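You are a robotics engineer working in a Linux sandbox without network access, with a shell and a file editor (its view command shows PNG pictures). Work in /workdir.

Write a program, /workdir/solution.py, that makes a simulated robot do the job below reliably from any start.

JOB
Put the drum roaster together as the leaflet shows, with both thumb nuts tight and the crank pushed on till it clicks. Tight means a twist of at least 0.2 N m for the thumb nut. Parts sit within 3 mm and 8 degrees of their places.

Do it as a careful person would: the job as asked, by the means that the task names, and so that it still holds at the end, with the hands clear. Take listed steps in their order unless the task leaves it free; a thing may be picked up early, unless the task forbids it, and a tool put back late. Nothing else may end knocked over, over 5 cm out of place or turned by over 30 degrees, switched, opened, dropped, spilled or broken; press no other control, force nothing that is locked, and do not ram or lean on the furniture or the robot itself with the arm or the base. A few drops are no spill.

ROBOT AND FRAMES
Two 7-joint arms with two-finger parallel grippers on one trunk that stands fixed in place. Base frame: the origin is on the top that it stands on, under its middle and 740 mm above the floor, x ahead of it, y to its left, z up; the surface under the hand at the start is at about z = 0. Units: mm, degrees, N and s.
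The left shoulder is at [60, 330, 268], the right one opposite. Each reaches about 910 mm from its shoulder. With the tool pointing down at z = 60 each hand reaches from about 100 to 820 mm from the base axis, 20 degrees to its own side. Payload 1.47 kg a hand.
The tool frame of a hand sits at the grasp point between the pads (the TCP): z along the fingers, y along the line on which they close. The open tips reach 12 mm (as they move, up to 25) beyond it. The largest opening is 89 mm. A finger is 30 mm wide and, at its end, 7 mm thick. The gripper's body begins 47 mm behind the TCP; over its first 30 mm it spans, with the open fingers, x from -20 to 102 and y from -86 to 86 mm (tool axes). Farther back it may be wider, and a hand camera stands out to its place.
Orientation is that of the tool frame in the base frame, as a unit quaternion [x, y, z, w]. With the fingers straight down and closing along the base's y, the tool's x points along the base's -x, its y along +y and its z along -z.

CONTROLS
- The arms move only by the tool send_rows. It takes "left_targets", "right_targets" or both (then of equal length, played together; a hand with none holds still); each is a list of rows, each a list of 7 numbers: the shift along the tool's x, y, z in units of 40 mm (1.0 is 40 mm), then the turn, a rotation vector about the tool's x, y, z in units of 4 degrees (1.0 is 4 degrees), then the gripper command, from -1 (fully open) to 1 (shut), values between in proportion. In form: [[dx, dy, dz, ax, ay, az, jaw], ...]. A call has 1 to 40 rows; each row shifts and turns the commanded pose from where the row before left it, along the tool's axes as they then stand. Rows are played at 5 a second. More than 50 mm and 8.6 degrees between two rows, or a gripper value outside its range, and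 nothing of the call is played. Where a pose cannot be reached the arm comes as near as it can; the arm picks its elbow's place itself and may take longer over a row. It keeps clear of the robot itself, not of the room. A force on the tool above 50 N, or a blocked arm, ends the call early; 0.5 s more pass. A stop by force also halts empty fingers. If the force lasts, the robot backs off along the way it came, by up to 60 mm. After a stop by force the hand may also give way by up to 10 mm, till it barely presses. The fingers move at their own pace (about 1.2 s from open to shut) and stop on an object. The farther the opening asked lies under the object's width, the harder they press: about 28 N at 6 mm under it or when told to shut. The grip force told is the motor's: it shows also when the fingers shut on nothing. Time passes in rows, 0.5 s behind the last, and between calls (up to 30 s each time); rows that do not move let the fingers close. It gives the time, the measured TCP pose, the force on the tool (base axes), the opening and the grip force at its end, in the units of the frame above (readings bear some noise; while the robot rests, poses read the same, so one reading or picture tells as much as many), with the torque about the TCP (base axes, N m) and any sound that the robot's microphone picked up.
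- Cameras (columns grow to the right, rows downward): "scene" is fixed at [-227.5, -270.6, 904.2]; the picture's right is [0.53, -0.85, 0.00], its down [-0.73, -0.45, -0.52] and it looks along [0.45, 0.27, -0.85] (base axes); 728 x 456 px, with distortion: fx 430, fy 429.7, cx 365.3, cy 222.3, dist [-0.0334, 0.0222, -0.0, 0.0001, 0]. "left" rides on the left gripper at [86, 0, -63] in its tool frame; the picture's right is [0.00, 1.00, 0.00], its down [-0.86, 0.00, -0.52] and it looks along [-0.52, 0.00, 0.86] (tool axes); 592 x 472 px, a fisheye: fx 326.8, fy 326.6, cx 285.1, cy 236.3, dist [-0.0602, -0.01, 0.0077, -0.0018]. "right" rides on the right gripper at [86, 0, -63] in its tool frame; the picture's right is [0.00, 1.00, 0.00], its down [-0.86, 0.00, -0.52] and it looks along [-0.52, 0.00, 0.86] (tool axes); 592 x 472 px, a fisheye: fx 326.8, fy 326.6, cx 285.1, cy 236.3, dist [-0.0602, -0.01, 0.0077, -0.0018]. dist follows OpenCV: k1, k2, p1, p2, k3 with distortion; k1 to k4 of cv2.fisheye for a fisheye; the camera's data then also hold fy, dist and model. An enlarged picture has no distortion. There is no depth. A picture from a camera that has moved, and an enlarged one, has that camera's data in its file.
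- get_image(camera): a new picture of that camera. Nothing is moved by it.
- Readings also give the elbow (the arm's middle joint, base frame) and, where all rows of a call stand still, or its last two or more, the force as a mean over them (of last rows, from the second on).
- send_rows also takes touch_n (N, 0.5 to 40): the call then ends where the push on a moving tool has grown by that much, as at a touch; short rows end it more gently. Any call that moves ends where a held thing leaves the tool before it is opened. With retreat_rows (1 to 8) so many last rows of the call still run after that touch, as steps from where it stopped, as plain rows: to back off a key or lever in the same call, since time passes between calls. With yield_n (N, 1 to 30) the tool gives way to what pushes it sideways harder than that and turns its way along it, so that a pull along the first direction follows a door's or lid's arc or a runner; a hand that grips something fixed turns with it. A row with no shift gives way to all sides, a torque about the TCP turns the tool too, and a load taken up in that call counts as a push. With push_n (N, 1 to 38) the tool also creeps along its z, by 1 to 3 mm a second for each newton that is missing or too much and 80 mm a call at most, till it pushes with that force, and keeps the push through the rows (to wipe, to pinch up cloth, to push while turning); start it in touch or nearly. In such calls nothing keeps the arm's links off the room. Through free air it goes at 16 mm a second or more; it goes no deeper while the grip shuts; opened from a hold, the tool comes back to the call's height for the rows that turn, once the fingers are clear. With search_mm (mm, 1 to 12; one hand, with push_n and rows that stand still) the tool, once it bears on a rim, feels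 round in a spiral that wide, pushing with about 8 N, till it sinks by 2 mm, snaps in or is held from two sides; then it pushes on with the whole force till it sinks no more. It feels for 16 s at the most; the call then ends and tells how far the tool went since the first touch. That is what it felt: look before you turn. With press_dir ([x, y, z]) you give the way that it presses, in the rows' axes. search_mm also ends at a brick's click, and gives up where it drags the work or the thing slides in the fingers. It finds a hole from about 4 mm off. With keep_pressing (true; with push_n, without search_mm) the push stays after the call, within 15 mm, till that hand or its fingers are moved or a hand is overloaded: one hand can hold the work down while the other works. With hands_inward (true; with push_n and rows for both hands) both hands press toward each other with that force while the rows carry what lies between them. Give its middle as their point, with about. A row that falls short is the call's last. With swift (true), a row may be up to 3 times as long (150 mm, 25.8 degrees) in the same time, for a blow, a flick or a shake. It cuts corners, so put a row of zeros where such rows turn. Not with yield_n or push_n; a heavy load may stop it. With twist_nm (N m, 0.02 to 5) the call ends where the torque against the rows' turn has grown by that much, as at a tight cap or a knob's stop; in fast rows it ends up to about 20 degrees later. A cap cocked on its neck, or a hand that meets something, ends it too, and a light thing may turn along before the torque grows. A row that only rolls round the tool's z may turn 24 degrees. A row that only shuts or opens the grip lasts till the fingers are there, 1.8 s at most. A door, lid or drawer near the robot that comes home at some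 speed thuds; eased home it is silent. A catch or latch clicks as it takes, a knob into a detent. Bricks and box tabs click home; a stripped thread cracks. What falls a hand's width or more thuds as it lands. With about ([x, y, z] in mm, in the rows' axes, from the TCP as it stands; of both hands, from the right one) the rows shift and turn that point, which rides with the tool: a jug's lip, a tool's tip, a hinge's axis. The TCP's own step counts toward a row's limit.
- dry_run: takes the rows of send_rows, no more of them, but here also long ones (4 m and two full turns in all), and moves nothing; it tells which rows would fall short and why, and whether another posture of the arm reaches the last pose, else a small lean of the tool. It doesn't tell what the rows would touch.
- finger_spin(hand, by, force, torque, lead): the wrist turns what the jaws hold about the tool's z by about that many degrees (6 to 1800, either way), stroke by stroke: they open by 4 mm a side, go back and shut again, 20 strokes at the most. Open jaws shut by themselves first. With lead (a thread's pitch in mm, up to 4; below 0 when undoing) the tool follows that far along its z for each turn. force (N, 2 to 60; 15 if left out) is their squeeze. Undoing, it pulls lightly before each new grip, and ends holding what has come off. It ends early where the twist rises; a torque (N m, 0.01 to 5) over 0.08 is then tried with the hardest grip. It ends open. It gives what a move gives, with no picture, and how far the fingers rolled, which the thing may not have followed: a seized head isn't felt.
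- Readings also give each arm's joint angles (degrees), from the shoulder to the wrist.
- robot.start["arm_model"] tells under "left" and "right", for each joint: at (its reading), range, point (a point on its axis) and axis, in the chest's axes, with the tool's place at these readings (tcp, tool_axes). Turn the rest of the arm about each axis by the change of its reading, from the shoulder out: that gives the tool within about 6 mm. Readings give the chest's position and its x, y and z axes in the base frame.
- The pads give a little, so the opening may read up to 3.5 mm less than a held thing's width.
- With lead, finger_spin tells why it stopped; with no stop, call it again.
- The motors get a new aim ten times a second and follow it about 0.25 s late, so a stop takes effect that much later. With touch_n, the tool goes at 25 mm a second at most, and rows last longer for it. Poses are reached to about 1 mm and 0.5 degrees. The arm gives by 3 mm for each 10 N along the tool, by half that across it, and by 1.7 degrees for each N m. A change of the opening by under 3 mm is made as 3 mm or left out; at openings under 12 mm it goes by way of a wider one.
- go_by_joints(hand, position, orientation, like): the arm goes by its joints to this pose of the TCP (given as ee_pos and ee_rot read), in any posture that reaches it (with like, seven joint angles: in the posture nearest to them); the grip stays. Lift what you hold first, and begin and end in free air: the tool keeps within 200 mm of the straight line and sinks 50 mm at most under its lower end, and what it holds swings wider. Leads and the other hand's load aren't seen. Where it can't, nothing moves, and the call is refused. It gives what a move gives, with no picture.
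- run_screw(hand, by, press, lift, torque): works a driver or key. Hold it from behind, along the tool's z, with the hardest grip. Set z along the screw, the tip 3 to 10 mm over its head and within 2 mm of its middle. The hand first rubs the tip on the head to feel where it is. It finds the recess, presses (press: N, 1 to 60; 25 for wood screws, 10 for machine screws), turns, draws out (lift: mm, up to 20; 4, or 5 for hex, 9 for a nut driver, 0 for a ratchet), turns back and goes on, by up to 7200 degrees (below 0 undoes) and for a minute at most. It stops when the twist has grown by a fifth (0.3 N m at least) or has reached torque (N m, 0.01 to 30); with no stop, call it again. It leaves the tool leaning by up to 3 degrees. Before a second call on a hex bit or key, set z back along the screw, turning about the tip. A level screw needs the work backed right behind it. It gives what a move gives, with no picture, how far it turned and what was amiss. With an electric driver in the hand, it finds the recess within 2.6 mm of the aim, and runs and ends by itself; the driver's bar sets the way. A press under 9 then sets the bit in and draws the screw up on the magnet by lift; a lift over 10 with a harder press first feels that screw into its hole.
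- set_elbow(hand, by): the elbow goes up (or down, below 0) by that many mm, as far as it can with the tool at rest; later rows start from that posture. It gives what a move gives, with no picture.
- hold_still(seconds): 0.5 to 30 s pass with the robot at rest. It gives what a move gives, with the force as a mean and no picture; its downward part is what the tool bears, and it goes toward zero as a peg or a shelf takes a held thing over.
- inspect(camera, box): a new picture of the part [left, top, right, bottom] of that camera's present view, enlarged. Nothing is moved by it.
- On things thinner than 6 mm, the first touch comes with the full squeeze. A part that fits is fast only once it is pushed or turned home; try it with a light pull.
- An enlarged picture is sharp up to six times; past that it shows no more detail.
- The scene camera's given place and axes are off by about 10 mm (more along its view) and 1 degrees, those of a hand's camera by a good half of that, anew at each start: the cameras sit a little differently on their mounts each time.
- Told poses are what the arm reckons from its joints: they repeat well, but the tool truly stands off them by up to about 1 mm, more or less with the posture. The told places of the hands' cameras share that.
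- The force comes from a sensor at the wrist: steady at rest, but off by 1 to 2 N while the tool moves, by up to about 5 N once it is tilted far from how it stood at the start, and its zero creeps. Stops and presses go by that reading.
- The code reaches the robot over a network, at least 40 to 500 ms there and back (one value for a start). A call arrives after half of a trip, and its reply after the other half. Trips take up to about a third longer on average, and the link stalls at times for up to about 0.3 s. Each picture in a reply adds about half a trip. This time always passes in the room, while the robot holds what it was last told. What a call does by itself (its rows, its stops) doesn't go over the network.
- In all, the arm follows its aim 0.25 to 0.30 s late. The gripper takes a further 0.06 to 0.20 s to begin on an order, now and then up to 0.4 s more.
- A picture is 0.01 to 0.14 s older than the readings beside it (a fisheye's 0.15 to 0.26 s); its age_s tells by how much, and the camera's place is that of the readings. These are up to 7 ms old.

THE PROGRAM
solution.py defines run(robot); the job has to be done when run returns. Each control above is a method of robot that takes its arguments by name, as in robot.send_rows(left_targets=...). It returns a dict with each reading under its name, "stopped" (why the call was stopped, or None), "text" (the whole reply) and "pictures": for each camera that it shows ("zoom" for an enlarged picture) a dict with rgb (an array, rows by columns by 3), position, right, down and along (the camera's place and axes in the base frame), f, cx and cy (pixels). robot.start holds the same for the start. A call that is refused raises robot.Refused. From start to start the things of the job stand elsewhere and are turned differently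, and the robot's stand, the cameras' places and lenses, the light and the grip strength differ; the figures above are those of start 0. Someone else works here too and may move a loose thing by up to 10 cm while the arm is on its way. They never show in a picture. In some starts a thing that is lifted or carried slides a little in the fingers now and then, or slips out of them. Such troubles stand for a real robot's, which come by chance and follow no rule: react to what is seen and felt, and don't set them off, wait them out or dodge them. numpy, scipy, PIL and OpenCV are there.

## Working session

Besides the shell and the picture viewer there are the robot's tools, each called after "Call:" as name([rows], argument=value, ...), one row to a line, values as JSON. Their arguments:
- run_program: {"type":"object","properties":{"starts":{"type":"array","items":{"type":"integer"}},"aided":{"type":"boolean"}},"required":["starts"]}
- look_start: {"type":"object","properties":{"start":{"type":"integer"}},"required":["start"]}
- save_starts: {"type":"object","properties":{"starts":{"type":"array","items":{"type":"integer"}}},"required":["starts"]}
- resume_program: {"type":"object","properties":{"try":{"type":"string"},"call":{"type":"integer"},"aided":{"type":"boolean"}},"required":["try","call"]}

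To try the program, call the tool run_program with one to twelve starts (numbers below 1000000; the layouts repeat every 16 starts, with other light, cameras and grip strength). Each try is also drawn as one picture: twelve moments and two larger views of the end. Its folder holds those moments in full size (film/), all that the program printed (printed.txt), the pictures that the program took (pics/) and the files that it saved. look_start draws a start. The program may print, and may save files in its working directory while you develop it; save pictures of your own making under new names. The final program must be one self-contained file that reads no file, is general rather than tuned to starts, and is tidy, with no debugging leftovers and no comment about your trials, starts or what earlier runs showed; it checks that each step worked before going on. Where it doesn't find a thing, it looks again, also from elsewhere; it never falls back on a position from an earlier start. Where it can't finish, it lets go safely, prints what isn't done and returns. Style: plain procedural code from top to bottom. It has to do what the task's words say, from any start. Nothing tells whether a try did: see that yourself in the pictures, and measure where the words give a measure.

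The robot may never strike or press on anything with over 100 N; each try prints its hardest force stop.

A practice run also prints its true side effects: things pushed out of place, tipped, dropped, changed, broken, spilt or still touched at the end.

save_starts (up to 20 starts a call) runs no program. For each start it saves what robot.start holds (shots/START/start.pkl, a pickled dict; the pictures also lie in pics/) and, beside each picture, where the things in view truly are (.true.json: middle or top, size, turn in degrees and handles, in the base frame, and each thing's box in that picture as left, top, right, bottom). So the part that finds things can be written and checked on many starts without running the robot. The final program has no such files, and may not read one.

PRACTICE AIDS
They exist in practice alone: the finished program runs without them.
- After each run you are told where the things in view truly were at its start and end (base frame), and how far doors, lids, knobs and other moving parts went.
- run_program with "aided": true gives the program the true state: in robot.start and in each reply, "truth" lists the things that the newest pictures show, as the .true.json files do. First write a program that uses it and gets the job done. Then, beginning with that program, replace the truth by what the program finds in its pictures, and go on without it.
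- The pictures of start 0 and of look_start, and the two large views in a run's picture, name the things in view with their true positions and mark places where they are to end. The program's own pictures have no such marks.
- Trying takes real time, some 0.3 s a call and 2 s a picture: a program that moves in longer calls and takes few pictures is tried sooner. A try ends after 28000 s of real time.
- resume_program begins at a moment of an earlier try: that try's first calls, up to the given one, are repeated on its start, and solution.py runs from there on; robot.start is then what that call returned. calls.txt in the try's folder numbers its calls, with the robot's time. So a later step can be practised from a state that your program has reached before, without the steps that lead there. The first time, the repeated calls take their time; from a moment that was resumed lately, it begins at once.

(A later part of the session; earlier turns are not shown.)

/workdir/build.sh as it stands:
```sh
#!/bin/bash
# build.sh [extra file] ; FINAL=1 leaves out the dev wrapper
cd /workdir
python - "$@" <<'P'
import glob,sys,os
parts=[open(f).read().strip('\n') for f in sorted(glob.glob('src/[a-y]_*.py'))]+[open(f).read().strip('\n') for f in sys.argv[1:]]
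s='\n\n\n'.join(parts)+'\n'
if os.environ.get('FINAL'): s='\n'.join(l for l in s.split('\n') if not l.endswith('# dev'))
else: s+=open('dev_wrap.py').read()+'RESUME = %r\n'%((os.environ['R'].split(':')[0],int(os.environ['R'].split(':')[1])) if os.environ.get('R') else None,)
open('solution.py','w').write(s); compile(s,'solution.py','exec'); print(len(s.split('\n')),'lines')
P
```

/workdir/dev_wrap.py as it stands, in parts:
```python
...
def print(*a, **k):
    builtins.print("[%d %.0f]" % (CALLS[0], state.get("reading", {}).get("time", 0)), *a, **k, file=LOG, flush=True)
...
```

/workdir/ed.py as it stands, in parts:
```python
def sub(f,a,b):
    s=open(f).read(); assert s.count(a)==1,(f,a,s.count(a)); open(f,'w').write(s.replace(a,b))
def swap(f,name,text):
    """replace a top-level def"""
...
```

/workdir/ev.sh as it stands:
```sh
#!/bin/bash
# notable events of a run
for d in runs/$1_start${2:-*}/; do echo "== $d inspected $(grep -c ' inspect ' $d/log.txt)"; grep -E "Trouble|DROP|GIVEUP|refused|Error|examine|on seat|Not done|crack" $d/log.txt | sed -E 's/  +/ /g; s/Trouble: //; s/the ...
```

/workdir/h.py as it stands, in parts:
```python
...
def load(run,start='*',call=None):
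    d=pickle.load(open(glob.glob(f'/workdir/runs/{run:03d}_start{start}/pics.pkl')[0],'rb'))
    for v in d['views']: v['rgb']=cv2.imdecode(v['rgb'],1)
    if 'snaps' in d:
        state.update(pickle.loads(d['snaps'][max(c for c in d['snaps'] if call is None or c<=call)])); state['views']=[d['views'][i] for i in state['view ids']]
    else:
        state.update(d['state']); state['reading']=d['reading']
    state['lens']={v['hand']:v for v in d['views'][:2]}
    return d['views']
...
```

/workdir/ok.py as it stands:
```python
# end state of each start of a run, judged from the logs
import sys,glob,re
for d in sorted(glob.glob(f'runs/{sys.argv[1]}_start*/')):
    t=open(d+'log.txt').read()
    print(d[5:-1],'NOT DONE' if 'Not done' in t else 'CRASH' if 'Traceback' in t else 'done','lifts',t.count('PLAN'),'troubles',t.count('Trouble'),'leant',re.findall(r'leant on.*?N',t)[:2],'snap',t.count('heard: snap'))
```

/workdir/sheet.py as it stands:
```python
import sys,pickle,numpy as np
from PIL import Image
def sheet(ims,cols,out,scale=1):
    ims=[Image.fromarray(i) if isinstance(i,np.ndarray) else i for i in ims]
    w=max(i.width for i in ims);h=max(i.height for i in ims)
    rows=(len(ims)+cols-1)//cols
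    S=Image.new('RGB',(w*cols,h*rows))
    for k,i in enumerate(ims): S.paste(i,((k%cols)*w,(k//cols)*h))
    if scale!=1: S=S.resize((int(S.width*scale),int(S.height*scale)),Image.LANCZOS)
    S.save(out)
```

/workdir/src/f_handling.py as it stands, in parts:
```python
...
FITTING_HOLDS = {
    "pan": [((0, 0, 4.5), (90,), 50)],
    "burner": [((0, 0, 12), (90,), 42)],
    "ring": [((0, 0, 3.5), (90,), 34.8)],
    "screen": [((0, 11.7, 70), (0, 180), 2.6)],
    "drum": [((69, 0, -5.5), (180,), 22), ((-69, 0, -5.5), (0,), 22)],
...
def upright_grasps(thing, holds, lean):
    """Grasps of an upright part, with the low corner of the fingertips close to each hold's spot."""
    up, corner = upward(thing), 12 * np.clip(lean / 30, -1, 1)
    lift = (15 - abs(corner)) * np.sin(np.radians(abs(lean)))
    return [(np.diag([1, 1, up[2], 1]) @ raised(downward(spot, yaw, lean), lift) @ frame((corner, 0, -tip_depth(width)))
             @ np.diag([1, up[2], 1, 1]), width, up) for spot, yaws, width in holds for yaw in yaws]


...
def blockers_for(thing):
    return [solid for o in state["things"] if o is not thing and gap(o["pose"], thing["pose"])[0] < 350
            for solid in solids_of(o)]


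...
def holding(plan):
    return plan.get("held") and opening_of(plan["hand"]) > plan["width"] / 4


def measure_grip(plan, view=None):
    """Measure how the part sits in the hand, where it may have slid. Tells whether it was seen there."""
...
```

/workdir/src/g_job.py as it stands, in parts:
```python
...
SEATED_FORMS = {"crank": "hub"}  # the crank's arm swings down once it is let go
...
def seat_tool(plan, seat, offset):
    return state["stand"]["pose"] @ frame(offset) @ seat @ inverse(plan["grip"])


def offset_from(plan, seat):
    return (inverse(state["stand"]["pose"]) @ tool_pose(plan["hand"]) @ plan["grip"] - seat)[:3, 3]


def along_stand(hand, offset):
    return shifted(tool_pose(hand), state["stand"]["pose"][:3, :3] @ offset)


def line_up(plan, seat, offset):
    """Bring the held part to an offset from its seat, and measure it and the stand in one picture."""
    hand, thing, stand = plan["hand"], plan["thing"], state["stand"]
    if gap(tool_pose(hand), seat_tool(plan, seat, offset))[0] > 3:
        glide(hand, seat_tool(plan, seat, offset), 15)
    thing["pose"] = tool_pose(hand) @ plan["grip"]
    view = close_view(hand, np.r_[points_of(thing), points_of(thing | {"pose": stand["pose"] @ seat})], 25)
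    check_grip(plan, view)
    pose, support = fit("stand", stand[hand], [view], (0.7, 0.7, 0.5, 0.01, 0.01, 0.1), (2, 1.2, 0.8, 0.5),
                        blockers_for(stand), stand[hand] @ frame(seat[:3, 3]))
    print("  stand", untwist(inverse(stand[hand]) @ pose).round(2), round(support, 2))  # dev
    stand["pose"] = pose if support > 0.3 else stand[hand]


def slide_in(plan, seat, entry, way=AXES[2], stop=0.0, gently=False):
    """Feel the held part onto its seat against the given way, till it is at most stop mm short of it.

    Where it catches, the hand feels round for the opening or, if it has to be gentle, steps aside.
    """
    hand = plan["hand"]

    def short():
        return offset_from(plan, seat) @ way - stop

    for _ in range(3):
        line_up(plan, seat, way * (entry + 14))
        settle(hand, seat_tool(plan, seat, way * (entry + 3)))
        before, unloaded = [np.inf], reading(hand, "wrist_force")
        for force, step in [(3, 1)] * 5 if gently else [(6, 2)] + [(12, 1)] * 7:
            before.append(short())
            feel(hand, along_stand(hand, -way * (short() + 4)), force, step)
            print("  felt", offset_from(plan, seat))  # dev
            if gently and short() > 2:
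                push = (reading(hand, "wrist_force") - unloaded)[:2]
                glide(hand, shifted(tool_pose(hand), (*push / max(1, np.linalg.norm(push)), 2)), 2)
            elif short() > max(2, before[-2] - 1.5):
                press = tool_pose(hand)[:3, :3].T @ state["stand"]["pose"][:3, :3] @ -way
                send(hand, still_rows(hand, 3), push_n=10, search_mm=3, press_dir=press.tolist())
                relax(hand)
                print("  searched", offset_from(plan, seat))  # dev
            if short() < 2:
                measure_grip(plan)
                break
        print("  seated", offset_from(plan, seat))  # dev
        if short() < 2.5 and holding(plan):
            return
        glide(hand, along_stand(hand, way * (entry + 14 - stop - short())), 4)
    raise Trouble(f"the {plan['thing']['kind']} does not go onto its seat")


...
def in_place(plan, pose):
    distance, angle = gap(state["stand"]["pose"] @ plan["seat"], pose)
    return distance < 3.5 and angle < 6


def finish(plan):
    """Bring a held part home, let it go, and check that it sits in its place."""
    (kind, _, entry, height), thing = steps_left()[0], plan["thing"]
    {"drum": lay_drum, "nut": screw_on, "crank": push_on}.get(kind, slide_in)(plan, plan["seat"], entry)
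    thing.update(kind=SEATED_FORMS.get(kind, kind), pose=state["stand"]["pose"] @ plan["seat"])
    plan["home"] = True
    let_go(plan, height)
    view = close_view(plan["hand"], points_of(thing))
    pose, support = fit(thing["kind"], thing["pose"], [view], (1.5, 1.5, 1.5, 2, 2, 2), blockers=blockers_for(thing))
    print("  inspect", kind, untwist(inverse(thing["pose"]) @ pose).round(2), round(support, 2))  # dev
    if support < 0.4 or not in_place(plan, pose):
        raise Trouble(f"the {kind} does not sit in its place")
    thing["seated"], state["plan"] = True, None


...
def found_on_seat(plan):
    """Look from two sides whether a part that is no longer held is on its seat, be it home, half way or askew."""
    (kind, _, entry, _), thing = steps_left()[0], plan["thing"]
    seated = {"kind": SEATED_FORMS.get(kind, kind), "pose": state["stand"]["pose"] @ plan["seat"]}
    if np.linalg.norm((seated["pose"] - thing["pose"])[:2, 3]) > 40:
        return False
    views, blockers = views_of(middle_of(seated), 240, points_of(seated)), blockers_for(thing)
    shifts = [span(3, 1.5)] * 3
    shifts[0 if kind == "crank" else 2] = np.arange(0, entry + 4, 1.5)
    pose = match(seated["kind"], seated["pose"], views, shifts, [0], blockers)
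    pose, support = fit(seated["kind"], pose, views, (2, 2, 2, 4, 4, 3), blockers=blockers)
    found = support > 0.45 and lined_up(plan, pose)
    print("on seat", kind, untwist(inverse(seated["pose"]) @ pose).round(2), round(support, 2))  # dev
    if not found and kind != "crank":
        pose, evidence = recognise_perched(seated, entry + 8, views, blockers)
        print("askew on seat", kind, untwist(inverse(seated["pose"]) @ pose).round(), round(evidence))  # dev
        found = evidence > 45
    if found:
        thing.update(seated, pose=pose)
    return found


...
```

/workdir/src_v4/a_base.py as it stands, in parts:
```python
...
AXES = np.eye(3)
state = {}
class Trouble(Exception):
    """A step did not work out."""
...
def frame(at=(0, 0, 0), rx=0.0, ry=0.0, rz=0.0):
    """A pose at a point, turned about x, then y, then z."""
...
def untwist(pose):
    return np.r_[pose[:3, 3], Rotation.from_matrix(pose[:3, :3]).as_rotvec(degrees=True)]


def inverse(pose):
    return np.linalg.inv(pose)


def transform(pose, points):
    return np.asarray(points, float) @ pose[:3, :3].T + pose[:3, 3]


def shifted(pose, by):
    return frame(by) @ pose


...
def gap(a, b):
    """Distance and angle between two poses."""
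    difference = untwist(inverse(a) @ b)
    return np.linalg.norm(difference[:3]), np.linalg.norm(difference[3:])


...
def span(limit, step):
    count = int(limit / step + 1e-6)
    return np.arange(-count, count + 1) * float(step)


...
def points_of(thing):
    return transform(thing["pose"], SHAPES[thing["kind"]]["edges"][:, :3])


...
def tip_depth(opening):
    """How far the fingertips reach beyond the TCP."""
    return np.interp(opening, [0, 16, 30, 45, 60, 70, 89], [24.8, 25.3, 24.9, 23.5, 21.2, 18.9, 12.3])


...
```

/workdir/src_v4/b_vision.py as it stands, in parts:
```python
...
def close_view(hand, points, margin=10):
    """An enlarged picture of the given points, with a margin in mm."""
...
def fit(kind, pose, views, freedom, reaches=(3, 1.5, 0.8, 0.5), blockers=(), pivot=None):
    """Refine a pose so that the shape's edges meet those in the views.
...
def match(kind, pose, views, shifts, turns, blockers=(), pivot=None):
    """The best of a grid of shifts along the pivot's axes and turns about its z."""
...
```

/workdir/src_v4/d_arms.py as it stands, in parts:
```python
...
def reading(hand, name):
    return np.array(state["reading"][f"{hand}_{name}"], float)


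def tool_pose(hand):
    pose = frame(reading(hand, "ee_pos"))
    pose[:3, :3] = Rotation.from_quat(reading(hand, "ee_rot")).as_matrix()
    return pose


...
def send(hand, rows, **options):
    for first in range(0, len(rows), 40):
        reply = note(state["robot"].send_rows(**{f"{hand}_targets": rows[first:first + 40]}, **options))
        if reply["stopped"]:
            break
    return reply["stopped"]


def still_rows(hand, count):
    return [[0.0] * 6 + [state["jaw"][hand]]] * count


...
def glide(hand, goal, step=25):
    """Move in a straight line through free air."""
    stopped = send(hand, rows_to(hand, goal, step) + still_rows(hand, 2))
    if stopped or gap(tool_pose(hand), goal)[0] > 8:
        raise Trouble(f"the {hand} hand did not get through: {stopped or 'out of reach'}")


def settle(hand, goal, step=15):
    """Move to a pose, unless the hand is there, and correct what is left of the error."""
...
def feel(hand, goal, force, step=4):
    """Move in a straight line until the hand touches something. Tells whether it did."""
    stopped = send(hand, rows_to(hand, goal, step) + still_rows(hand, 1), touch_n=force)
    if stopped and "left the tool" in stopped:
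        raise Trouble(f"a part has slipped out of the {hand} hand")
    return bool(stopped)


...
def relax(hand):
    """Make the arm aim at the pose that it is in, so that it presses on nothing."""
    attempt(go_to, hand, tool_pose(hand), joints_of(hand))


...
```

```bash
cd /workdir && cat > t23.py <<'E'
from h import *
import re,collections
R=collections.defaultdict(list)
for d in sorted(glob.glob('runs/03[0-6]_start*/')):
    run,st=re.match(r'runs/(\d+)_start(\d+)',d).groups()
    L=open(d+'log.txt').read()
    ins=[(int(c),k) for c,k in re.findall(r'\[(\d+) \d+\] +inspect (\w+)',L)]
    D=pickle.load(open(d+'pics.pkl','rb'))
    for c,k in ins:
        if c not in D['snaps']: continue
        state.update(pickle.loads(D['snaps'][c]))
        v=[v for v in D['views'] if v['call']==c][0]; v=dict(v,rgb=cv2.imdecode(v['rgb'],1))
        ths=[t for t in state['things'] if t['kind']==SEATED_FORMS.get(k,k) and t.get('seated')]
        if not ths: continue
        th=min(ths,key=lambda t:gap(t['pose'],v['tool'])[0]); bl=blockers_for(th)
        p0,s0=fit(th['kind'],th['pose'],[v],(1.5,1.5,1.5,2,2,2),blockers=bl)
        out=[]
        for dx in (0,-7,4):
            st_=th['pose']@frame((dx,0,0))
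            p=match(th['kind'],st_,[v],(span(9,1.5),[0],[0]),[0],bl)
            p,s=fit(th['kind'],p,[v],(1.5,1.5,1.5,2,2,2),blockers=bl)
            out.append(gap(p0,p)[0])
            if dx==0: e=gap(th['pose'],p)[0]; ds=s-s0
        R[k].append((*out,e,ds,int(st)))
for k,r in R.items():
    r=np.array(r); print(k,len(r),'max',r[:,:4].max(0),'ds',r[:,4].min().round(2),[tuple(x.round(1).tolist()) for x in r if x[:3].max()>1.5][:4])
E
python t23.py
```

```text
pan 30 max [0.01 0.01 0.01 1.93] ds -0.0 []
burner 30 max [0.08 0.44 0.22 1.64] ds -0.01 []
ring 30 max [0.03 0.03 0.06 1.52] ds -0.01 []
screen 30 max [6.44 6.21 5.92 6.45] ds -0.01 [(0.0, 1.5, 1.5, 1.3, 0.0, 49.0), (6.4, 6.2, 5.9, 6.5, 0.1, 75.0)]
drum 30 max [0.11 0.05 0.06 1.67] ds -0.0 []
cap 60 max [0.61 0.62 0.72 1.15] ds -0.05 []
nut 60 max [0.   0.47 0.38 1.63] ds -0.0 []
```

```bash
cd /workdir && cat > e1.py <<'E'
from ed import *
G='src/g_job.py'
sub(G,'''    hand = plan["hand"]

    def short():
        return offset_from(plan, seat) @ way - stop
''','''    hand, kind = plan["hand"], plan["thing"]["kind"]

    def short():
        return offset_from(plan, seat) @ way - stop

    def home():
        measure_grip(plan)
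        return short() < 2
''')
sub(G,'''            elif short() > max(2, before[-2] - 1.5):
''','''            elif short() > max(2, before[-2] - 1.5) and not home():
''')
sub(G,'''        if short() < 2.5 and holding(plan):
            return
''','''        aside = np.linalg.norm(np.cross(offset_from(plan, seat), way))
        if short() < 2.5 and aside < (2 if kind == "screen" else 4) and holding(plan):  # its slots are open-ended
            return
''')
sub(G,'''f"the {plan['thing']['kind']} does not go onto its seat"''','''f"the {kind} does not go onto its seat"''')
sub(G,'''    view = close_view(plan["hand"], points_of(thing))
    pose, support = fit(thing["kind"], thing["pose"], [view], (1.5, 1.5, 1.5, 2, 2, 2), blockers=blockers_for(thing))
''','''    views, blockers = [close_view(plan["hand"], points_of(thing))], blockers_for(thing)
    pose = match(thing["kind"], thing["pose"], views, (span(9, 1.5), [0], [0]), [0], blockers)
    pose, support = fit(thing["kind"], pose, views, (1.5, 1.5, 1.5, 2, 2, 2), blockers=blockers)
''')
sub(G,'''    shifts = [span(3, 1.5)] * 3
''','''    shifts = [span(9 if kind == "screen" else 3, 1.5), span(3, 1.5), span(3, 1.5)]
''')
sub(G,'''    return distance < 3.5 and angle < 6''','''    return distance < (2.6 if plan["thing"]["kind"] == "screen" else 3.5) and angle < 6''')
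E
python e1.py; sed -i "s/if c not in D\['snaps'\]: continue/if k!='crank': continue/; s/D\['snaps'\]\[c\]/D['snaps'][max(D['snaps'])]/" t23.py; python t23.py; sed -n '/^def slide_in/,/^def lay_drum/p' src/g_job.py; R=036_start75:200 ./build.sh
```

```text
crank 30 max [0.57 0.4  0.25 1.68] ds -0.03 []
def slide_in(plan, seat, entry, way=AXES[2], stop=0.0, gently=False):
    """Feel the held part onto its seat against the given way, till it is at most stop mm short of it.

    Where it catches, the hand feels round for the opening or, if it has to be gentle, steps aside.
    """
    hand, kind = plan["hand"], plan["thing"]["kind"]

    def short():
        return offset_from(plan, seat) @ way - stop

    def home():
        measure_grip(plan)
        return short() < 2

    for _ in range(3):
        line_up(plan, seat, way * (entry + 14))
        settle(hand, seat_tool(plan, seat, way * (entry + 3)))
        before, unloaded = [np.inf], reading(hand, "wrist_force")
        for force, step in [(3, 1)] * 5 if gently else [(6, 2)] + [(12, 1)] * 7:
            before.append(short())
            feel(hand, along_stand(hand, -way * (short() + 4)), force, step)
            print("  felt", offset_from(plan, seat))  # dev
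            if gently and short() > 2:
                push = (reading(hand, "wrist_force") - unloaded)[:2]
                glide(hand, shifted(tool_pose(hand), (*push / max(1, np.linalg.norm(push)), 2)), 2)
            elif short() > max(2, before[-2] - 1.5) and not home():
                press = tool_pose(hand)[:3, :3].T @ state["stand"]["pose"][:3, :3] @ -way
                send(hand, still_rows(hand, 3), push_n=10, search_mm=3, press_dir=press.tolist())
                relax(hand)
                print("  searched", offset_from(plan, seat))  # dev
            if short() < 2:
                measure_grip(plan)
                break
        print("  seated", offset_from(plan, seat))  # dev
        aside = np.linalg.norm(np.cross(offset_from(plan, seat), way))
        if short() < 2.5 and aside < (2 if kind == "screen" else 4) and holding(plan):  # its slots are open-ended
            return
        glide(hand, along_stand(hand, way * (entry + 14 - stop - short())), 4)
    raise Trouble(f"the {kind} does not go onto its seat")


def lay_drum(plan, seat, entry):
2102 lines
```

```bash
cd /workdir && cat > e1.py <<'E'
from ed import *
G='src/g_job.py'
swap(G,'slide_in','''
def slide_in(plan, seat, entry, way=AXES[2], stop=0.0, gently=False):
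    """Feel the held part onto its seat against the given way, till it is at most stop mm short of it.

    Where it catches, the hand feels round for the opening or, if it has to be gentle, steps aside.
    """
    hand, kind = plan["hand"], plan["thing"]["kind"]

    def short():
        return offset_from(plan, seat) @ way - stop

    for _ in range(3):
        line_up(plan, seat, way * (entry + 14))
        settle(hand, seat_tool(plan, seat, way * (entry + 3)))
        before, unloaded = [np.inf], reading(hand, "wrist_force")
        for force, step in [(3, 1)] * 5 if gently else [(6, 2)] + [(12, 1)] * 8:
            before.append(short())
            feel(hand, along_stand(hand, -way * (short() + 4)), force, step)
            print("  felt", offset_from(plan, seat))  # dev
            arrived, stuck = short() < 2, short() > before[-2] - 1.5
            if arrived or stuck:
                measure_grip(plan)
            if arrived or short() < 2:
                break
            if gently:
                push = (reading(hand, "wrist_force") - unloaded)[:2]
                glide(hand, shifted(tool_pose(hand), (*push / max(1, np.linalg.norm(push)), 2)), 2)
            elif stuck:
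                press = tool_pose(hand)[:3, :3].T @ state["stand"]["pose"][:3, :3] @ -way
                send(hand, still_rows(hand, 3), push_n=10, search_mm=3, press_dir=press.tolist())
                relax(hand)
                print("  searched", offset_from(plan, seat))  # dev
        print("  seated", offset_from(plan, seat))  # dev
        aside = np.linalg.norm(np.cross(offset_from(plan, seat), way))
        if short() < 2.5 and aside < leeway(kind) and holding(plan):
            return
        glide(hand, along_stand(hand, way * (entry + 14 - stop - short())), 4)
    raise Trouble(f"the {kind} does not go onto its seat")
''')
sub(G,'''(2.6 if plan["thing"]["kind"] == "screen" else 3.5)''','''leeway(plan["thing"]["kind"])''')
sub(G,'''def line_up(plan''','''def leeway(kind):
    """How far off its place a part may seem to be. Only the screen, free to slide in its slots, can truly be so."""
    return 2.3 if kind == "screen" else 3.5


def line_up(plan''')
E
python e1.py; cat > x_screen.py <<'E'
_slide_in, ONCE = slide_in, []
def slide_in(plan, seat, entry, *a, **k):
    _slide_in(plan, seat, entry, *a, **k)
    if plan["thing"]["kind"] == "screen" and not ONCE:
        ONCE.append(1)
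        glide(plan["hand"], along_stand(plan["hand"], (5, 0, 0.5)), 2)
_steps_left = steps_left
def steps_left():
    return _steps_left() if len(_steps_left()) > 6 else []
E
R=036_start75:200 ./build.sh x_screen.py
```

```text
2116 lines
```

Call:
resume_program(try="036_start75", call=200, aided=true)

```text
start 75: the program ran to its end; ended at 499 s after 83 calls; force stops 0; side effects: none; picture: runs/037_start75/film.png
truly, at the start (base frame, mm): chaff pan middle [139.0, -184.0, 9.0], turned 33.0 degrees; spirit burner middle [466.0, 59.0, 21.0], turned -100.0 degrees; flame ring middle [323.0, 110.0, 9.0], turned -150.0 degrees; wind screen middle [155.0, 164.0, 48.0], turned -56.0 degrees; roasting drum middle [391.0, -308.0, 52.0], turned -84.0 degrees; bearing cap middle [392.0, 298.0, 7.0], turned -17.0 degrees; bearing cap middle [122.0, -9.0, 7.0], turned 129.0 degrees; thumb nut middle [238.0, -61.0, 7.0], turned 171.0 degrees; thumb nut middle [265.0, 81.0, 7.0], turned 163.0 degrees; roaster crank middle [477.0, -412.0, 11.0], turned -110.0 degrees; drum rest middle [382.0, -309.0, 6.0], turned -84.0 degrees; leaflet middle [637.0, -22.0, 133.0], turned -85.0 degrees
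truly, at the end (base frame, mm): chaff pan middle [374.0, -86.0, 15.0], turned -83.0 degrees; spirit burner middle [374.0, -85.0, 30.0], turned 37.0 degrees; flame ring middle [374.0, -85.0, 51.0], turned -13.0 degrees; wind screen middle [418.0, -80.0, 54.0], turned -83.0 degrees; roasting drum middle [391.0, -308.0, 52.0], turned -84.0 degrees; bearing cap middle [392.0, 298.0, 7.0], turned -17.0 degrees; bearing cap middle [122.0, -9.0, 7.0], turned 129.0 degrees; thumb nut middle [238.0, -61.0, 7.0], turned 171.0 degrees; thumb nut middle [265.0, 81.0, 7.0], turned 163.0 degrees; roaster crank middle [477.0, -412.0, 11.0], turned -110.0 degrees; burr spindle middle [380.0, 509.0, 67.0], turned -83.0 degrees; leaflet middle [559.0, 691.0, 133.0], turned -83.0 degrees; drilled block middle [380.0, 509.0, 10.0], turned -83.0 degrees; grounds drawer middle [238.0, 482.0, 22.0], turned -83.0 degrees; mill hopper middle [312.0, 833.0, 28.0], turned -83.0 degrees; mill crank middle [345.0, 399.0, 15.0], turned 7.0 degrees
```

```bash
cd /workdir && grep -v -E "^\[[0-9 ]+\] +\. " runs/037_start75/log.txt | cut -c1-120
```

```text
[200 334] SNAP
[200 334] later cap 14 None
[200 334] later cap 0 None
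[200 334] later nut 15 None
[200 334] later nut 15 None
[200 334] later crank 15 None
[200 334] PLAN screen right 2.6 13 False None
[204 342]   sight screen [ 0.08 -0.03  0.01  0.04  0.1   0.1 ] 0.83
[206 345]   sight screen [ 0.41  0.31 -0.55  0.04  0.05 -0.15] 0.71
[209 351]   held wind screen [ 0.3 11.2 46.3  0. ] [158. 141.  55.]
[211 353]   grip screen [ 0.12  0.11  0.44  0.03 -0.03  0.17] 0.66
[212 356] HELD wind screen [-0.8 12.1 49.9  0. ] [ 329. -243.  290.]
[213 359] HELD wind screen [-0. 11. 54.  1.] [417. -80. 216.]
[216 361]   grip screen [ 0.16  4.21 -0.06  0.02  0.15  0.58] 0.74
[216 361]   stand [ 0.21  0.46 -0.16 -0.    0.   -0.03] 0.67
[218 364]   grip screen [ 0.06 -0.03  0.16  0.04 -0.05  0.24] 0.65
[218 364]   stand [ 0.36  0.65 -0.52 -0.    0.   -0.01] 0.64
[220 369]   felt [ 0.25 -0.3   3.55]
[221 371]   felt [-0.67  1.45  2.44]
[222 373]   felt [-0.46  1.38  2.41]
[223 373]   grip screen [ 0.14 -0.04 -0.29 -0.24  0.07  0.29] 0.65
[225 392]   searched [-0.07  0.34  1.54]
[226 394]   felt [-0.69  0.91  1.47]
[227 394]   grip screen [-0.11 -0.08  0.08 -0.45 -0.12 -0.41] 0.63
[227 394]   seated [-0.19  0.37  1.65]
[229 398] TRUTH wind screen [418.0, -83.0, 54.0] -83.0 0
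[231 401]   inspect screen [ 2.23 -1.37 -0.58 -0.73  0.21  0.79] 0.88
[231 401] Trouble: the screen does not sit in its place.
[231 401] SNAP
[240 414] on seat screen [ 3.04 -0.09 -0.41 -0.02 -0.39  0.64] 0.78
[244 422]   sight screen [ 0.02 -0.17  0.31  0.    0.16  0.22] 0.77
[246 425]   sight screen [-0.22  0.03 -0.06 -0.    0.18 -0.04] 0.69
[249 431] HELD wind screen [ 5.  10.9 75.4  2. ] [419. -86.  54.]
[249 431] Trouble: the right hand did not get through: stopped in row 5 (right hand): the held thing left the tool; the 
[249 431] SNAP
[250 433] TRUTH wind screen [417.0, -86.0, 54.0] -83.0 0
[259 446] on seat screen [ 5.73 -0.69 -0.64 -0.05 -0.44 -0.01] 0.74
[259 446] askew on seat screen [ 6. -1. -1. -0. -1.  0.] 187
[259 446] SNAP
[259 446] later cap 14 None
[259 446] later cap 0 None
[259 446] later nut 15 None
[259 446] later nut 15 None
[259 446] later crank 15 None
[259 446] PLAN screen right 2.6 9 False None
[263 471]   sight screen [ 0.28 -0.44 -0.04 -0.07 -0.01 -0.13] 0.82
[265 474]   sight screen [ 0.1   0.24  0.17  0.1   0.03 -0.01] 0.75
[268 480]   held wind screen [  1.2 -11.6  46.2   0. ] [417. -85.  62.]
[270 482]   grip screen [-0.05  0.14 -0.11  0.09 -0.22 -0.02] 0.63
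[273 484]   grip screen [ 0.32 -0.1   0.19  0.1   0.14 -0.21] 0.64
[273 484]   stand [-0.13  0.03 -0.16 -0.   -0.   -0.03] 0.66
[275 487]   grip screen [-0.24 -0.    0.13 -0.09  0.15 -0.16] 0.66
[275 487]   stand [ 0.11  0.09  0.08 -0.   -0.   -0.01] 0.64
[277 492]   felt [-0.18  0.54 -1.13]
[278 492]   grip screen [ 0.3  -0.07  0.12 -0.02 -0.1   0.26] 0.67
[278 492]   seated [-0.12  0.44 -1.07]
[279 494] TRUTH wind screen [418.0, -80.0, 54.0] -83.0 0
[281 496]   inspect screen [-0.93  0.45 -0.2  -0.19  0.04 -0.15] 0.86
[283 499] SNAP
```

```bash
cd /workdir && cat > t21.py <<'E'
from h import *
for run,calls in ((37,(211,216,218,223,227,270,273,278)),(36,(211,216,218,225))):
  V=load(run,75,228)
  for v in V:
    if v['call'] in calls:
        tr=[transform(inverse(v['tool']),t['centre']) for t in v['truth'] if t['name']=='wind screen'][0]
        tl=[g for g in upright_grasps({'pose':frame()},FITTING_HOLDS['screen'],0) if inverse(g[0])[1,3]*tr[1]>0][0][0]
        tool=v['tool']; pose0=tool@inverse(tl)
        pads = tool @ frame((0, 0, tip_depth(2.6) - 6), rx=90)
        out=[]
        p,s=fit('screen',pose0,[v],(0.7, 0.5, 0.5, 0.5, 1, 1.5), (2, 1.2, 0.8, 0.5),[],pads); out.append((p,s))
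        for shift,turn in ((4.5,9),(12,24)):
            slid=match('screen',pose0,[v],(span(shift,1.5),span(shift,1.5),[0]),span(turn,3),[],pads)
            out.append(fit('screen',slid,[v],(2, 2, 0.5, 0.5, 1, 3), (2, 1.2, 0.8, 0.5),[],pads))
        out.append(fit('screen',pads@frame((0,tr[2]-46,0))@inverse(pads)@pose0,[v],(2, 2, 0.5, 0.5, 1, 3), (2, 1.2, 0.8, 0.5),[],pads))
        print(run,v['call'],tr[::2].round(1),*[(transform(inverse(tool)@p,(0,0,47.5))[::2].round(1).tolist(),round(float(untwist(inverse(pads)@p@inverse(pose0)@pads)[5]),1),round(s,2)) for p,s in out])
E
python t21.py
```

```text
37 211 [-0.4 46.3] ([-0.1, 47.5], 0.2, 0.65) ([-0.5, 50.0], -0.3, 0.68) ([-0.5, 50.0], -0.3, 0.68) ([-0.2, 47.9], 0.1, 0.66)
37 216 [-0.3 53.6] ([-0.6, 47.4], 0.3, 0.59) ([-0.3, 51.7], 0.8, 0.73) ([-0.7, 56.1], -0.2, 0.74) ([-0.6, 55.4], -0.0, 0.75)
37 218 [ 0.3 53.4] ([-0.6, 47.4], 0.5, 0.65) ([-0.5, 47.6], 2.4, 0.66) ([-0.5, 56.8], -0.3, 0.7) ([-0.2, 54.9], -0.1, 0.68)
37 223 [-0.7 52.8] ([-0.8, 47.3], 0.7, 0.58) ([0.2, 49.7], 1.3, 0.61) ([-0.6, 54.9], 0.5, 0.66) ([-0.6, 54.7], 0.6, 0.66)
37 227 [-0.8 51.8] ([-0.7, 47.2], 0.5, 0.57) ([-0.5, 52.8], 0.7, 0.64) ([-0.7, 57.0], -0.4, 0.58) ([-0.7, 53.9], 0.5, 0.61)
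37 270 [ 1.5 46.8] ([0.6, 47.3], 0.3, 0.62) ([1.2, 49.8], -0.9, 0.63) ([1.2, 49.8], -0.9, 0.63) ([0.7, 48.0], 0.0, 0.62)
37 273 [ 0.8 45.9] ([1.2, 47.7], -0.2, 0.63) ([1.3, 49.0], -0.6, 0.6) ([1.3, 49.0], -0.6, 0.6) ([1.3, 47.7], -0.3, 0.64)
37 278 [ 0.8 45.8] ([0.9, 47.0], -1.5, 0.54) ([1.4, 49.4], -0.7, 0.62) ([-3.3, 51.5], 2.6, 0.5) ([1.3, 46.5], -1.7, 0.57)
36 211 [ 0.3 46.7] ([0.2, 47.5], -0.1, 0.68) ([0.1, 47.6], -0.1, 0.68) ([0.1, 47.6], -0.1, 0.68) ([0.1, 47.7], -0.1, 0.68)
36 216 [ 0.1 50.2] ([-0.0, 47.6], 0.9, 0.65) ([-0.2, 50.0], 0.2, 0.74) ([-0.4, 53.1], -0.4, 0.72) ([-0.4, 52.4], -0.3, 0.72)
36 218 [ 0.4 53.3] ([-0.3, 47.6], 0.2, 0.6) ([-1.7, 48.0], 3.2, 0.66) ([-0.3, 56.6], -0.5, 0.71) ([0.0, 54.8], -0.2, 0.73)
36 225 [ 0.2 51.7] ([-0.1, 47.4], -0.1, 0.59) ([-0.3, 52.5], 0.5, 0.66) ([-0.2, 56.4], -0.8, 0.58) ([-0.0, 53.2], 0.0, 0.67)
```

```bash
cd /workdir && cat > e1.py <<'E'
from ed import *
G='src/g_job.py'
sub(G,'''def lay_drum(plan''','''def stand_screen(plan, seat, entry):
    """Nothing can catch the screen near the bottom of its slots, so a touch there means that it stands."""
    slide_in(plan, seat, entry, stop=3)


def lay_drum(plan''')
sub(G,'''    {"drum": lay_drum, "nut": screw_on, "crank": push_on}.get(kind, slide_in)(plan, plan["seat"], entry)
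''','''    bring_home = {"screen": stand_screen, "drum": lay_drum, "nut": screw_on, "crank": push_on}.get(kind, slide_in)
    bring_home(plan, plan["seat"], entry)
''')
E
python e1.py; FINAL=1 ./build.sh && python lint.py; ./build.sh
cat > chk.py <<'E'
# offsets of the parts from their places, from the last truth in the dev pictures
import sys,glob,pickle,numpy as np
for d in sorted(glob.glob(f'runs/{sys.argv[1]}_start*/')):
    try: D=pickle.load(open(d+'pics.pkl','rb'))
    except Exception: continue
    last={}
    for v in D['views']:
        for t in v['truth'] or []:
            if t['name']=='bearing cap' and t['centre'][2]==132: last['cap%d'%(t['centre'][1]>last['chaff pan'][1])]=np.array(t['centre'])
            else: last[t['name']]=np.array(t['centre'])
    if 'cap0' not in last or 'cap1' not in last: print(d,'no caps'); continue
    o=(last['cap0']+last['cap1'])[:2]/2; x=(last['cap0']-last['cap1'])[:2]; x/=np.linalg.norm(x); M=np.array([x,[-x[1],x[0]]])
    print(d[5:-1],*[f"{k.split()[-1]} {(M@(last[k][:2]-o)-n).round(1).tolist()}" for k,n in (('chaff pan',0),('spirit burner',0),('flame ring',0),('wind screen',(0,43.5)),('roasting drum',(8,0)))])
E
python chk.py "03[2-6]"
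```

```text
2006 lines
unused ['run'] dups set()
2111 lines
032_start58 pan [0.5, 0.5] burner [-0.5, 0.5] ring [-0.5, 0.5] screen [0.7, 0.0] drum [0.5, -0.4]
032_start59 pan [0.5, -0.1] burner [0.5, -0.1] ring [-0.5, 0.1] screen [0.7, 0.7] drum [0.6, -0.0]
032_start60 pan [-0.5, 1.5] burner [0.5, 0.5] ring [-0.5, 0.5] screen [0.2, 1.0] drum [0.5, -0.4]
032_start61 pan [-0.5, -0.5] burner [0.5, -0.5] ring [-0.5, -0.5] screen [-0.4, 0.1] drum [0.6, -0.7]
032_start62 pan [-0.5, -0.5] burner [0.5, -0.5] ring [0.5, -0.5] screen [0.3, 0.1] drum [-0.5, -1.0]
033_start63 pan [0.0, 0.0] burner [1.0, -0.1] ring [1.0, -0.1] screen [1.1, 0.6] drum [-0.0, -0.7]
033_start64 pan [0.1, -0.5] burner [-0.1, 0.5] ring [-1.0, 0.4] screen [-0.9, 0.2] drum [0.1, -0.6]
runs/033_start65/ no caps
033_start66 pan [0.9, -1.6] burner [-0.0, -0.5] ring [-0.0, -0.5] screen [-0.7, 0.2] drum [-0.1, -1.1]
033_start67 pan [1.0, 0.1] burner [-0.1, 1.0] ring [-0.1, 1.0] screen [0.9, 0.7] drum [0.1, -0.4]
034_start65 pan [0.0, -0.5] burner [-0.0, 0.5] ring [-0.1, 1.5] screen [0.2, 0.2] drum [-0.9, -0.9]
035_start68 pan [0.0, 0.0] burner [1.1, -0.9] ring [1.0, 0.1] screen [0.9, -0.1] drum [-0.8, -1.2]
035_start69 pan [0.0, 0.0] burner [-1.0, 1.0] ring [-1.0, 1.0] screen [0.5, 0.5] drum [-0.0, -0.1]
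035_start70 pan [0.0, 0.5] burner [-1.0, 0.6] ring [-1.0, 0.6] screen [0.4, 1.0] drum [-0.0, -0.9]
035_start71 pan [0.5, 0.1] burner [-0.5, -0.1] ring [-0.5, -0.1] screen [-0.6, -0.3] drum [-0.3, -1.1]
035_start72 pan [0.0, 0.0] burner [-1.0, -0.1] ring [-1.1, 0.9] screen [0.9, 0.7] drum [-0.9, -0.5]
036_start73 pan [0.4, 0.5] burner [0.4, 0.5] ring [-0.5, 0.4] screen [-0.9, 0.1] drum [-0.4, -0.7]
036_start74 pan [0.5, -0.5] burner [-0.5, -0.5] ring [-0.5, -0.5] screen [-0.3, 0.0] drum [-0.5, -1.4]
036_start75 pan [0.0, 0.0] burner [-1.0, 0.1] ring [-1.0, 0.1] screen [-5.9, 0.5] drum [-0.1, -0.9]
036_start76 pan [-0.5, -0.5] burner [0.5, -0.5] ring [0.5, 0.5] screen [0.2, 0.0] drum [-0.5, -0.5]
036_start77 pan [0.0, -0.5] burner [0.0, -0.5] ring [0.0, -0.5] screen [0.2, 0.2] drum [0.1, -0.8]
```

Call:
run_program(starts=[78,79,80,81,82], aided=true)

```text
start 78: the program ran to its end; ended at 2348 s after 851 calls; force stops 0; side effects: none; picture: runs/038_start78/film.png
truly, at the start (base frame, mm): chaff pan middle [124.0, 46.0, 9.0], turned 37.0 degrees; spirit burner middle [426.0, 320.0, 21.0], turned -5.0 degrees; flame ring middle [203.0, -117.0, 9.0], turned 148.0 degrees; wind screen middle [221.0, 432.0, 48.0], turned 86.0 degrees; roasting drum middle [359.0, -75.0, 52.0], turned -77.0 degrees; bearing cap middle [302.0, 420.0, 7.0], turned -34.0 degrees; bearing cap middle [180.0, 222.0, 7.0], turned -114.0 degrees; thumb nut middle [261.0, 263.0, 7.0], turned -132.0 degrees; thumb nut middle [434.0, 185.0, 7.0], turned -15.0 degrees; roaster crank middle [110.0, -146.0, 11.0], turned -45.0 degrees; drum rest middle [351.0, -77.0, 6.0], turned -77.0 degrees; leaflet middle [590.0, 135.0, 133.0], turned -84.0 degrees
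truly, at the end (base frame, mm):

start 79: the program ran to its end; ended at 961 s after 406 calls; force stops 0; side effects: none; picture: runs/038_start79/film.png
truly, at the start (base frame, mm): chaff pan middle [152.0, -25.0, 9.0], turned -70.0 degrees; spirit burner middle [164.0, 237.0, 21.0], turned 128.0 degrees; flame ring middle [246.0, -80.0, 9.0], turned 35.0 degrees; wind screen middle [295.0, 261.0, 48.0], turned 87.0 degrees; roasting drum middle [326.0, -192.0, 52.0], turned -88.0 degrees; bearing cap middle [423.0, 354.0, 7.0], turned 3.0 degrees; bearing cap middle [371.0, 263.0, 7.0], turned 35.0 degrees; thumb nut middle [207.0, 147.0, 7.0], turned 165.0 degrees; thumb nut middle [442.0, 192.0, 7.0], turned -12.0 degrees; roaster crank middle [121.0, -197.0, 11.0], turned 35.0 degrees; leaflet middle [598.0, 67.0, 133.0], turned -85.0 degrees; drum rest middle [317.0, -192.0, 6.0], turned -88.0 degrees; mill crank middle [308.0, 527.0, 15.0], turned 5.0 degrees; wooden crank grip middle [186.0, 516.0, 19.0], turned -85.0 degrees
truly, at the end (base frame, mm): chaff pan middle [325.0, 42.0, 15.0], turned 95.0 degrees; spirit burner middle [326.0, 42.0, 30.0], turned 148.0 degrees; flame ring middle [326.0, 42.0, 51.0], turned -129.0 degrees; wind screen middle [370.0, 45.0, 54.0], turned -85.0 degrees; roasting drum middle [326.0, 34.0, 125.0], turned -175.0 degrees; bearing cap middle [318.0, 127.0, 132.0], turned 95.0 degrees; bearing cap middle [333.0, -43.0, 132.0], turned -85.0 degrees; thumb nut middle [336.0, 128.0, 146.0], turned -155.0 degrees; thumb nut middle [351.0, -41.0, 146.0], turned 69.0 degrees; roaster crank middle [336.0, -88.0, 98.0], turned -175.0 degrees; burr spindle middle [346.0, 636.0, 67.0], turned -85.0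 degrees; drilled block middle [346.0, 636.0, 10.0], turned -85.0 degrees; mill crank middle [308.0, 527.0, 15.0], turned 5.0 degrees; grounds drawer middle [204.0, 613.0, 22.0], turned -85.0 degrees; wooden crank grip middle [186.0, 516.0, 19.0], turned -85.0 degrees; leaflet middle [529.0, 814.0, 133.0], turned -85.0 degrees

start 80: the program ran to its end; ended at 1257 s after 449 calls; force stops 0; side effects: none; picture: runs/038_start80/film.png
truly, at the start (base frame, mm): chaff pan middle [160.0, 42.0, 9.0], turned 153.0 degrees; spirit burner middle [248.0, 265.0, 21.0], turned 89.0 degrees; flame ring middle [62.0, -173.0, 9.0], turned 135.0 degrees; wind screen middle [265.0, 147.0, 48.0], turned 87.0 degrees; roasting drum middle [322.0, -201.0, 52.0], turned -96.0 degrees; bearing cap middle [476.0, 43.0, 7.0], turned 68.0 degrees; bearing cap middle [214.0, 364.0, 7.0], turned 22.0 degrees; thumb nut middle [461.0, 375.0, 7.0], turned -46.0 degrees; thumb nut middle [113.0, 129.0, 7.0], turned 17.0 degrees; roaster crank middle [352.0, -153.0, 11.0], turned 27.0 degrees; leaflet middle [620.0, -22.0, 133.0], turned -96.0 degrees; drum rest middle [313.0, -200.0, 6.0], turned -96.0 degrees
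truly, at the end (base frame, mm): chaff pan middle [349.0, -3.0, 15.0], turned -96.0 degrees; spirit burner middle [349.0, -3.0, 30.0], turned -148.0 degrees; flame ring middle [349.0, -2.0, 51.0], turned -81.0 degrees; wind screen middle [392.0, -7.0, 54.0], turned -96.0 degrees; roasting drum middle [348.0, -10.0, 125.0], turned -6.0 degrees; bearing cap middle [358.0, 82.0, 132.0], turned 84.0 degrees; bearing cap middle [341.0, -88.0, 132.0], turned -96.0 degrees; thumb nut middle [376.0, 80.0, 146.0], turned -39.0 degrees; thumb nut middle [358.0, -89.0, 146.0], turned -103.0 degrees; roaster crank middle [334.0, -132.0, 98.0], turned 174.0 degrees; grounds drawer middle [341.0, 581.0, 22.0], turned -96.0 degrees; burr spindle middle [486.0, 576.0, 67.0], turned -96.0 degrees; wooden crank grip middle [306.0, 489.0, 19.0], turned -96.0 degrees; drilled block middle [486.0, 576.0, 10.0], turned -96.0 degrees; mill crank middle [427.0, 476.0, 15.0], turned -6.0 degrees

start 81: the program ran to its end; ended at 1098 s after 445 calls; force stops 0; side effects: none; picture: runs/038_start81/film.png
truly, at the start (base frame, mm): chaff pan middle [154.0, -6.0, 9.0], turned 79.0 degrees; spirit burner middle [171.0, -163.0, 21.0], turned 89.0 degrees; flame ring middle [134.0, -537.0, 9.0], turned -177.0 degrees; wind screen middle [401.0, 61.0, 48.0], turned -9.0 degrees; roasting drum middle [373.0, -415.0, 52.0], turned -77.0 degrees; bearing cap middle [284.0, 131.0, 7.0], turned -20.0 degrees; bearing cap middle [383.0, -12.0, 7.0], turned -24.0 degrees; thumb nut middle [259.0, -69.0, 7.0], turned -164.0 degrees; thumb nut middle [230.0, -131.0, 7.0], turned -20.0 degrees; roaster crank middle [194.0, -413.0, 11.0], turned -58.0 degrees; leaflet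 middle [571.0, -121.0, 133.0], turned -94.0 degrees
truly, at the end (base frame, mm): chaff pan middle [351.0, -169.0, 15.0], turned 85.0 degrees; spirit burner middle [352.0, -169.0, 30.0], turned -67.0 degrees; flame ring middle [351.0, -169.0, 51.0], turned -33.0 degrees; wind screen middle [394.0, -173.0, 54.0], turned -95.0 degrees; roasting drum middle [350.0, -177.0, 125.0], turned -5.0 degrees; bearing cap middle [359.0, -84.0, 132.0], turned 84.0 degrees; bearing cap middle [343.0, -254.0, 132.0], turned -95.0 degrees; thumb nut middle [376.0, -86.0, 146.0], turned 118.0 degrees; thumb nut middle [361.0, -255.0, 146.0], turned -9.0 degrees; roaster crank middle [336.0, -299.0, 98.0], turned 175.0 degrees; ring burr middle [338.0, 716.0, 13.0], turned -95.0 degrees; mill hopper middle [476.0, 744.0, 28.0], turned -95.0 degrees; grounds drawer middle [333.0, 415.0, 22.0], turned -95.0 degrees; burr spindle middle [477.0, 412.0, 67.0], turned -95.0 degrees; drum rest middle [365.0, -417.0, 6.0], turned -77.0 degrees

start 82: the program ran to its end; ended at 1290 s after 548 calls; force stops 0; side effects: none; picture: runs/038_start82/film.png
truly, at the start (base frame, mm): chaff pan middle [147.0, -150.0, 9.0], turned -49.0 degrees; spirit burner middle [424.0, 247.0, 21.0], turned -113.0 degrees; flame ring middle [348.0, -425.0, 9.0], turned 88.0 degrees; wind screen middle [206.0, 26.0, 48.0], turned -120.0 degrees; roasting drum middle [389.0, -312.0, 52.0], turned -75.0 degrees; bearing cap middle [307.0, 31.0, 7.0], turned 139.0 degrees; bearing cap middle [426.0, 70.0, 7.0], turned -144.0 degrees; thumb nut middle [287.0, 117.0, 7.0], turned 141.0 degrees; thumb nut middle [158.0, 150.0, 7.0], turned 167.0 degrees; roaster crank middle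 [185.0, -381.0, 11.0], turned 74.0 degrees; leaflet middle [581.0, -2.0, 133.0], turned -86.0 degrees; drum rest middle [380.0, -315.0, 6.0], turned -75.0 degrees
truly, at the end (base frame, mm): chaff pan middle [358.0, -101.0, 15.0], turned 95.0 degrees; spirit burner middle [359.0, -101.0, 30.0], turned 141.0 degrees; flame ring middle [359.0, -101.0, 51.0], turned 36.0 degrees; wind screen middle [403.0, -97.0, 54.0], turned -85.0 degrees; roasting drum middle [360.0, -109.0, 125.0], turned 4.0 degrees; bearing cap middle [365.0, -186.0, 132.0], turned -86.0 degrees; bearing cap middle [353.0, -16.0, 132.0], turned -86.0 degrees; thumb nut middle [370.0, -15.0, 146.0], turned 89.0 degrees; thumb nut middle [383.0, -184.0, 146.0], turned -74.0 degrees; roaster crank middle [372.0, -231.0, 98.0], turned 4.0 degrees; burr spindle middle [389.0, 493.0, 67.0], turned -86.0 degrees; leaflet middle [575.0, 668.0, 133.0], turned -86.0 degrees; drilled block middle [389.0, 493.0, 10.0], turned -86.0 degrees; grounds drawer middle [246.0, 472.0, 22.0], turned -86.0 degrees; mill hopper middle [334.0, 820.0, 28.0], turned -86.0 degrees; ring burr middle [202.0, 770.0, 13.0], turned -86.0 degrees
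```

```bash
cd /workdir && python ok.py 038; python chk.py 038; ./ev.sh 038
```

```text
038_start78 NOT DONE lifts 29 troubles 20 leant [] snap 0
038_start79 done lifts 12 troubles 1 leant [] snap 1
038_start80 done lifts 14 troubles 0 leant [] snap 1
038_start81 done lifts 14 troubles 1 leant [] snap 1
038_start82 done lifts 17 troubles 5 leant [] snap 1
runs/038_start78/ no caps
038_start79 pan [-0.0, -0.5] burner [0.0, 0.5] ring [0.0, 0.5] screen [0.9, 1.1] drum [0.0, -0.2]
038_start80 pan [0.0, -0.5] burner [0.0, -0.5] ring [-0.9, -0.6] screen [-0.2, -0.8] drum [-0.9, -0.8]
038_start81 pan [0.0, 0.0] burner [-0.1, 1.0] ring [0.0, 0.0] screen [-0.0, -0.3] drum [0.1, -0.2]
038_start82 pan [-0.1, -1.0] burner [0.0, 0.0] ring [0.0, 0.0] screen [-0.9, 0.7] drum [0.1, 0.4]
== runs/038_start78/ inspected 0
[101 194] SLIP did not get through
[114 220] on seat pan [-6.11 -1.66 -2.05 2.12 -0.73 0.8 ] 0.42
[114 220] askew on seat pan [ -8. -4. 5. -11. 5. 0.] 101
[119 266] the fingers did not get to the pan.
[138 310] examine pan [315. 139. 15.] [0. 0. 1.] 0 86
[155 360] SLIP was stopped
[174 403] examine pan [318. 145. 15.] [0. 0. 1.] 6 141
[216 501] SLIP did not get through
[230 528] on seat pan [ 3.39 0.05 11.13 3.6 0.94 1.39] 0.25
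[230 528] askew on seat pan [14. -1. 3. 0. -6. 1.] 109
[236 575] the fingers did not get to the pan.
[254 616] examine pan [317. 120. 15.] [0. 0. 1.] 3 137
[278 702] examine pan [218. 120. 17.] [ 0. -1. 0.] 8 130
[283 746] the fingers did not get to the pan.
[307 799] examine pan [319. 119. 14.] [0. 0. 1.] 6 269
[325 856] ! go_by_joints refused it found no way there
[356 914] SLIP did not get through
[368 937] on seat pan [ 4.47 -0.77 2.87 0.09 -4.26 -0.09] 0.58
[368 937] askew on seat pan [ 5. -1. 3. -0. -2. -0.] 213
[374 983] the fingers did not get to the pan.
[393 1028] examine pan [317. 129. 16.] [0. 0. 1.] 0 133
[398 1074] the fingers did not get to the pan.
[417 1117] examine pan [318. 128. 15.] [0. 0. 1.] 0 98
[421 1158] the fingers did not get to the pan.
[442 1205] examine pan [318. 128. 16.] [0. 0. 1.] 0 232
[447 1247] the fingers did not get to the pan.
[466 1291] examine pan [318. 127. 16.] [0. 0. 1.] 4 188
[472 1338] the fingers did not get to the pan.
[490 1379] examine pan [317. 127. 15.] [0. 0. 1.] 0 227
[511 1460] examine pan [217. 128. 16.] [ 0. 0. -1.] 6 97
== runs/038_start79/ inspected 10
[94 148] the burner is not where it was.
[119 190] examine burner [243. 224. 20.] [0. 0. 1.] 0 224
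== runs/038_start80/ inspected 10
== runs/038_start81/ inspected 10
[74 129] the pan is not where it was.
[95 175] examine pan [241. 18. 9.] [0. 0. 1.] 0 400
== runs/038_start82/ inspected 10
[80 130] SLIP did not get through
[105 176] examine pan [ 150. -149. 9.] [0. 0. 1.] 0 394
[275 460] SLIP did not get through
[296 502] examine cap [421. 78. 7.] [0. 0. 1.] 0 68
[354 616] SLIP did not get through
[377 661] examine cap [248. 47. 7.] [0. 0. 1.] 0 73
[477 1156] SLIP did not get through
[494 1185] examine crank [ 198. -405. 11.] [0. 0. 1.] 4 169
[506 1212] SLIP was stopped
[522 1244] examine crank [ 269. -531. 10.] [ 0. 0. -1.] 1 121
```

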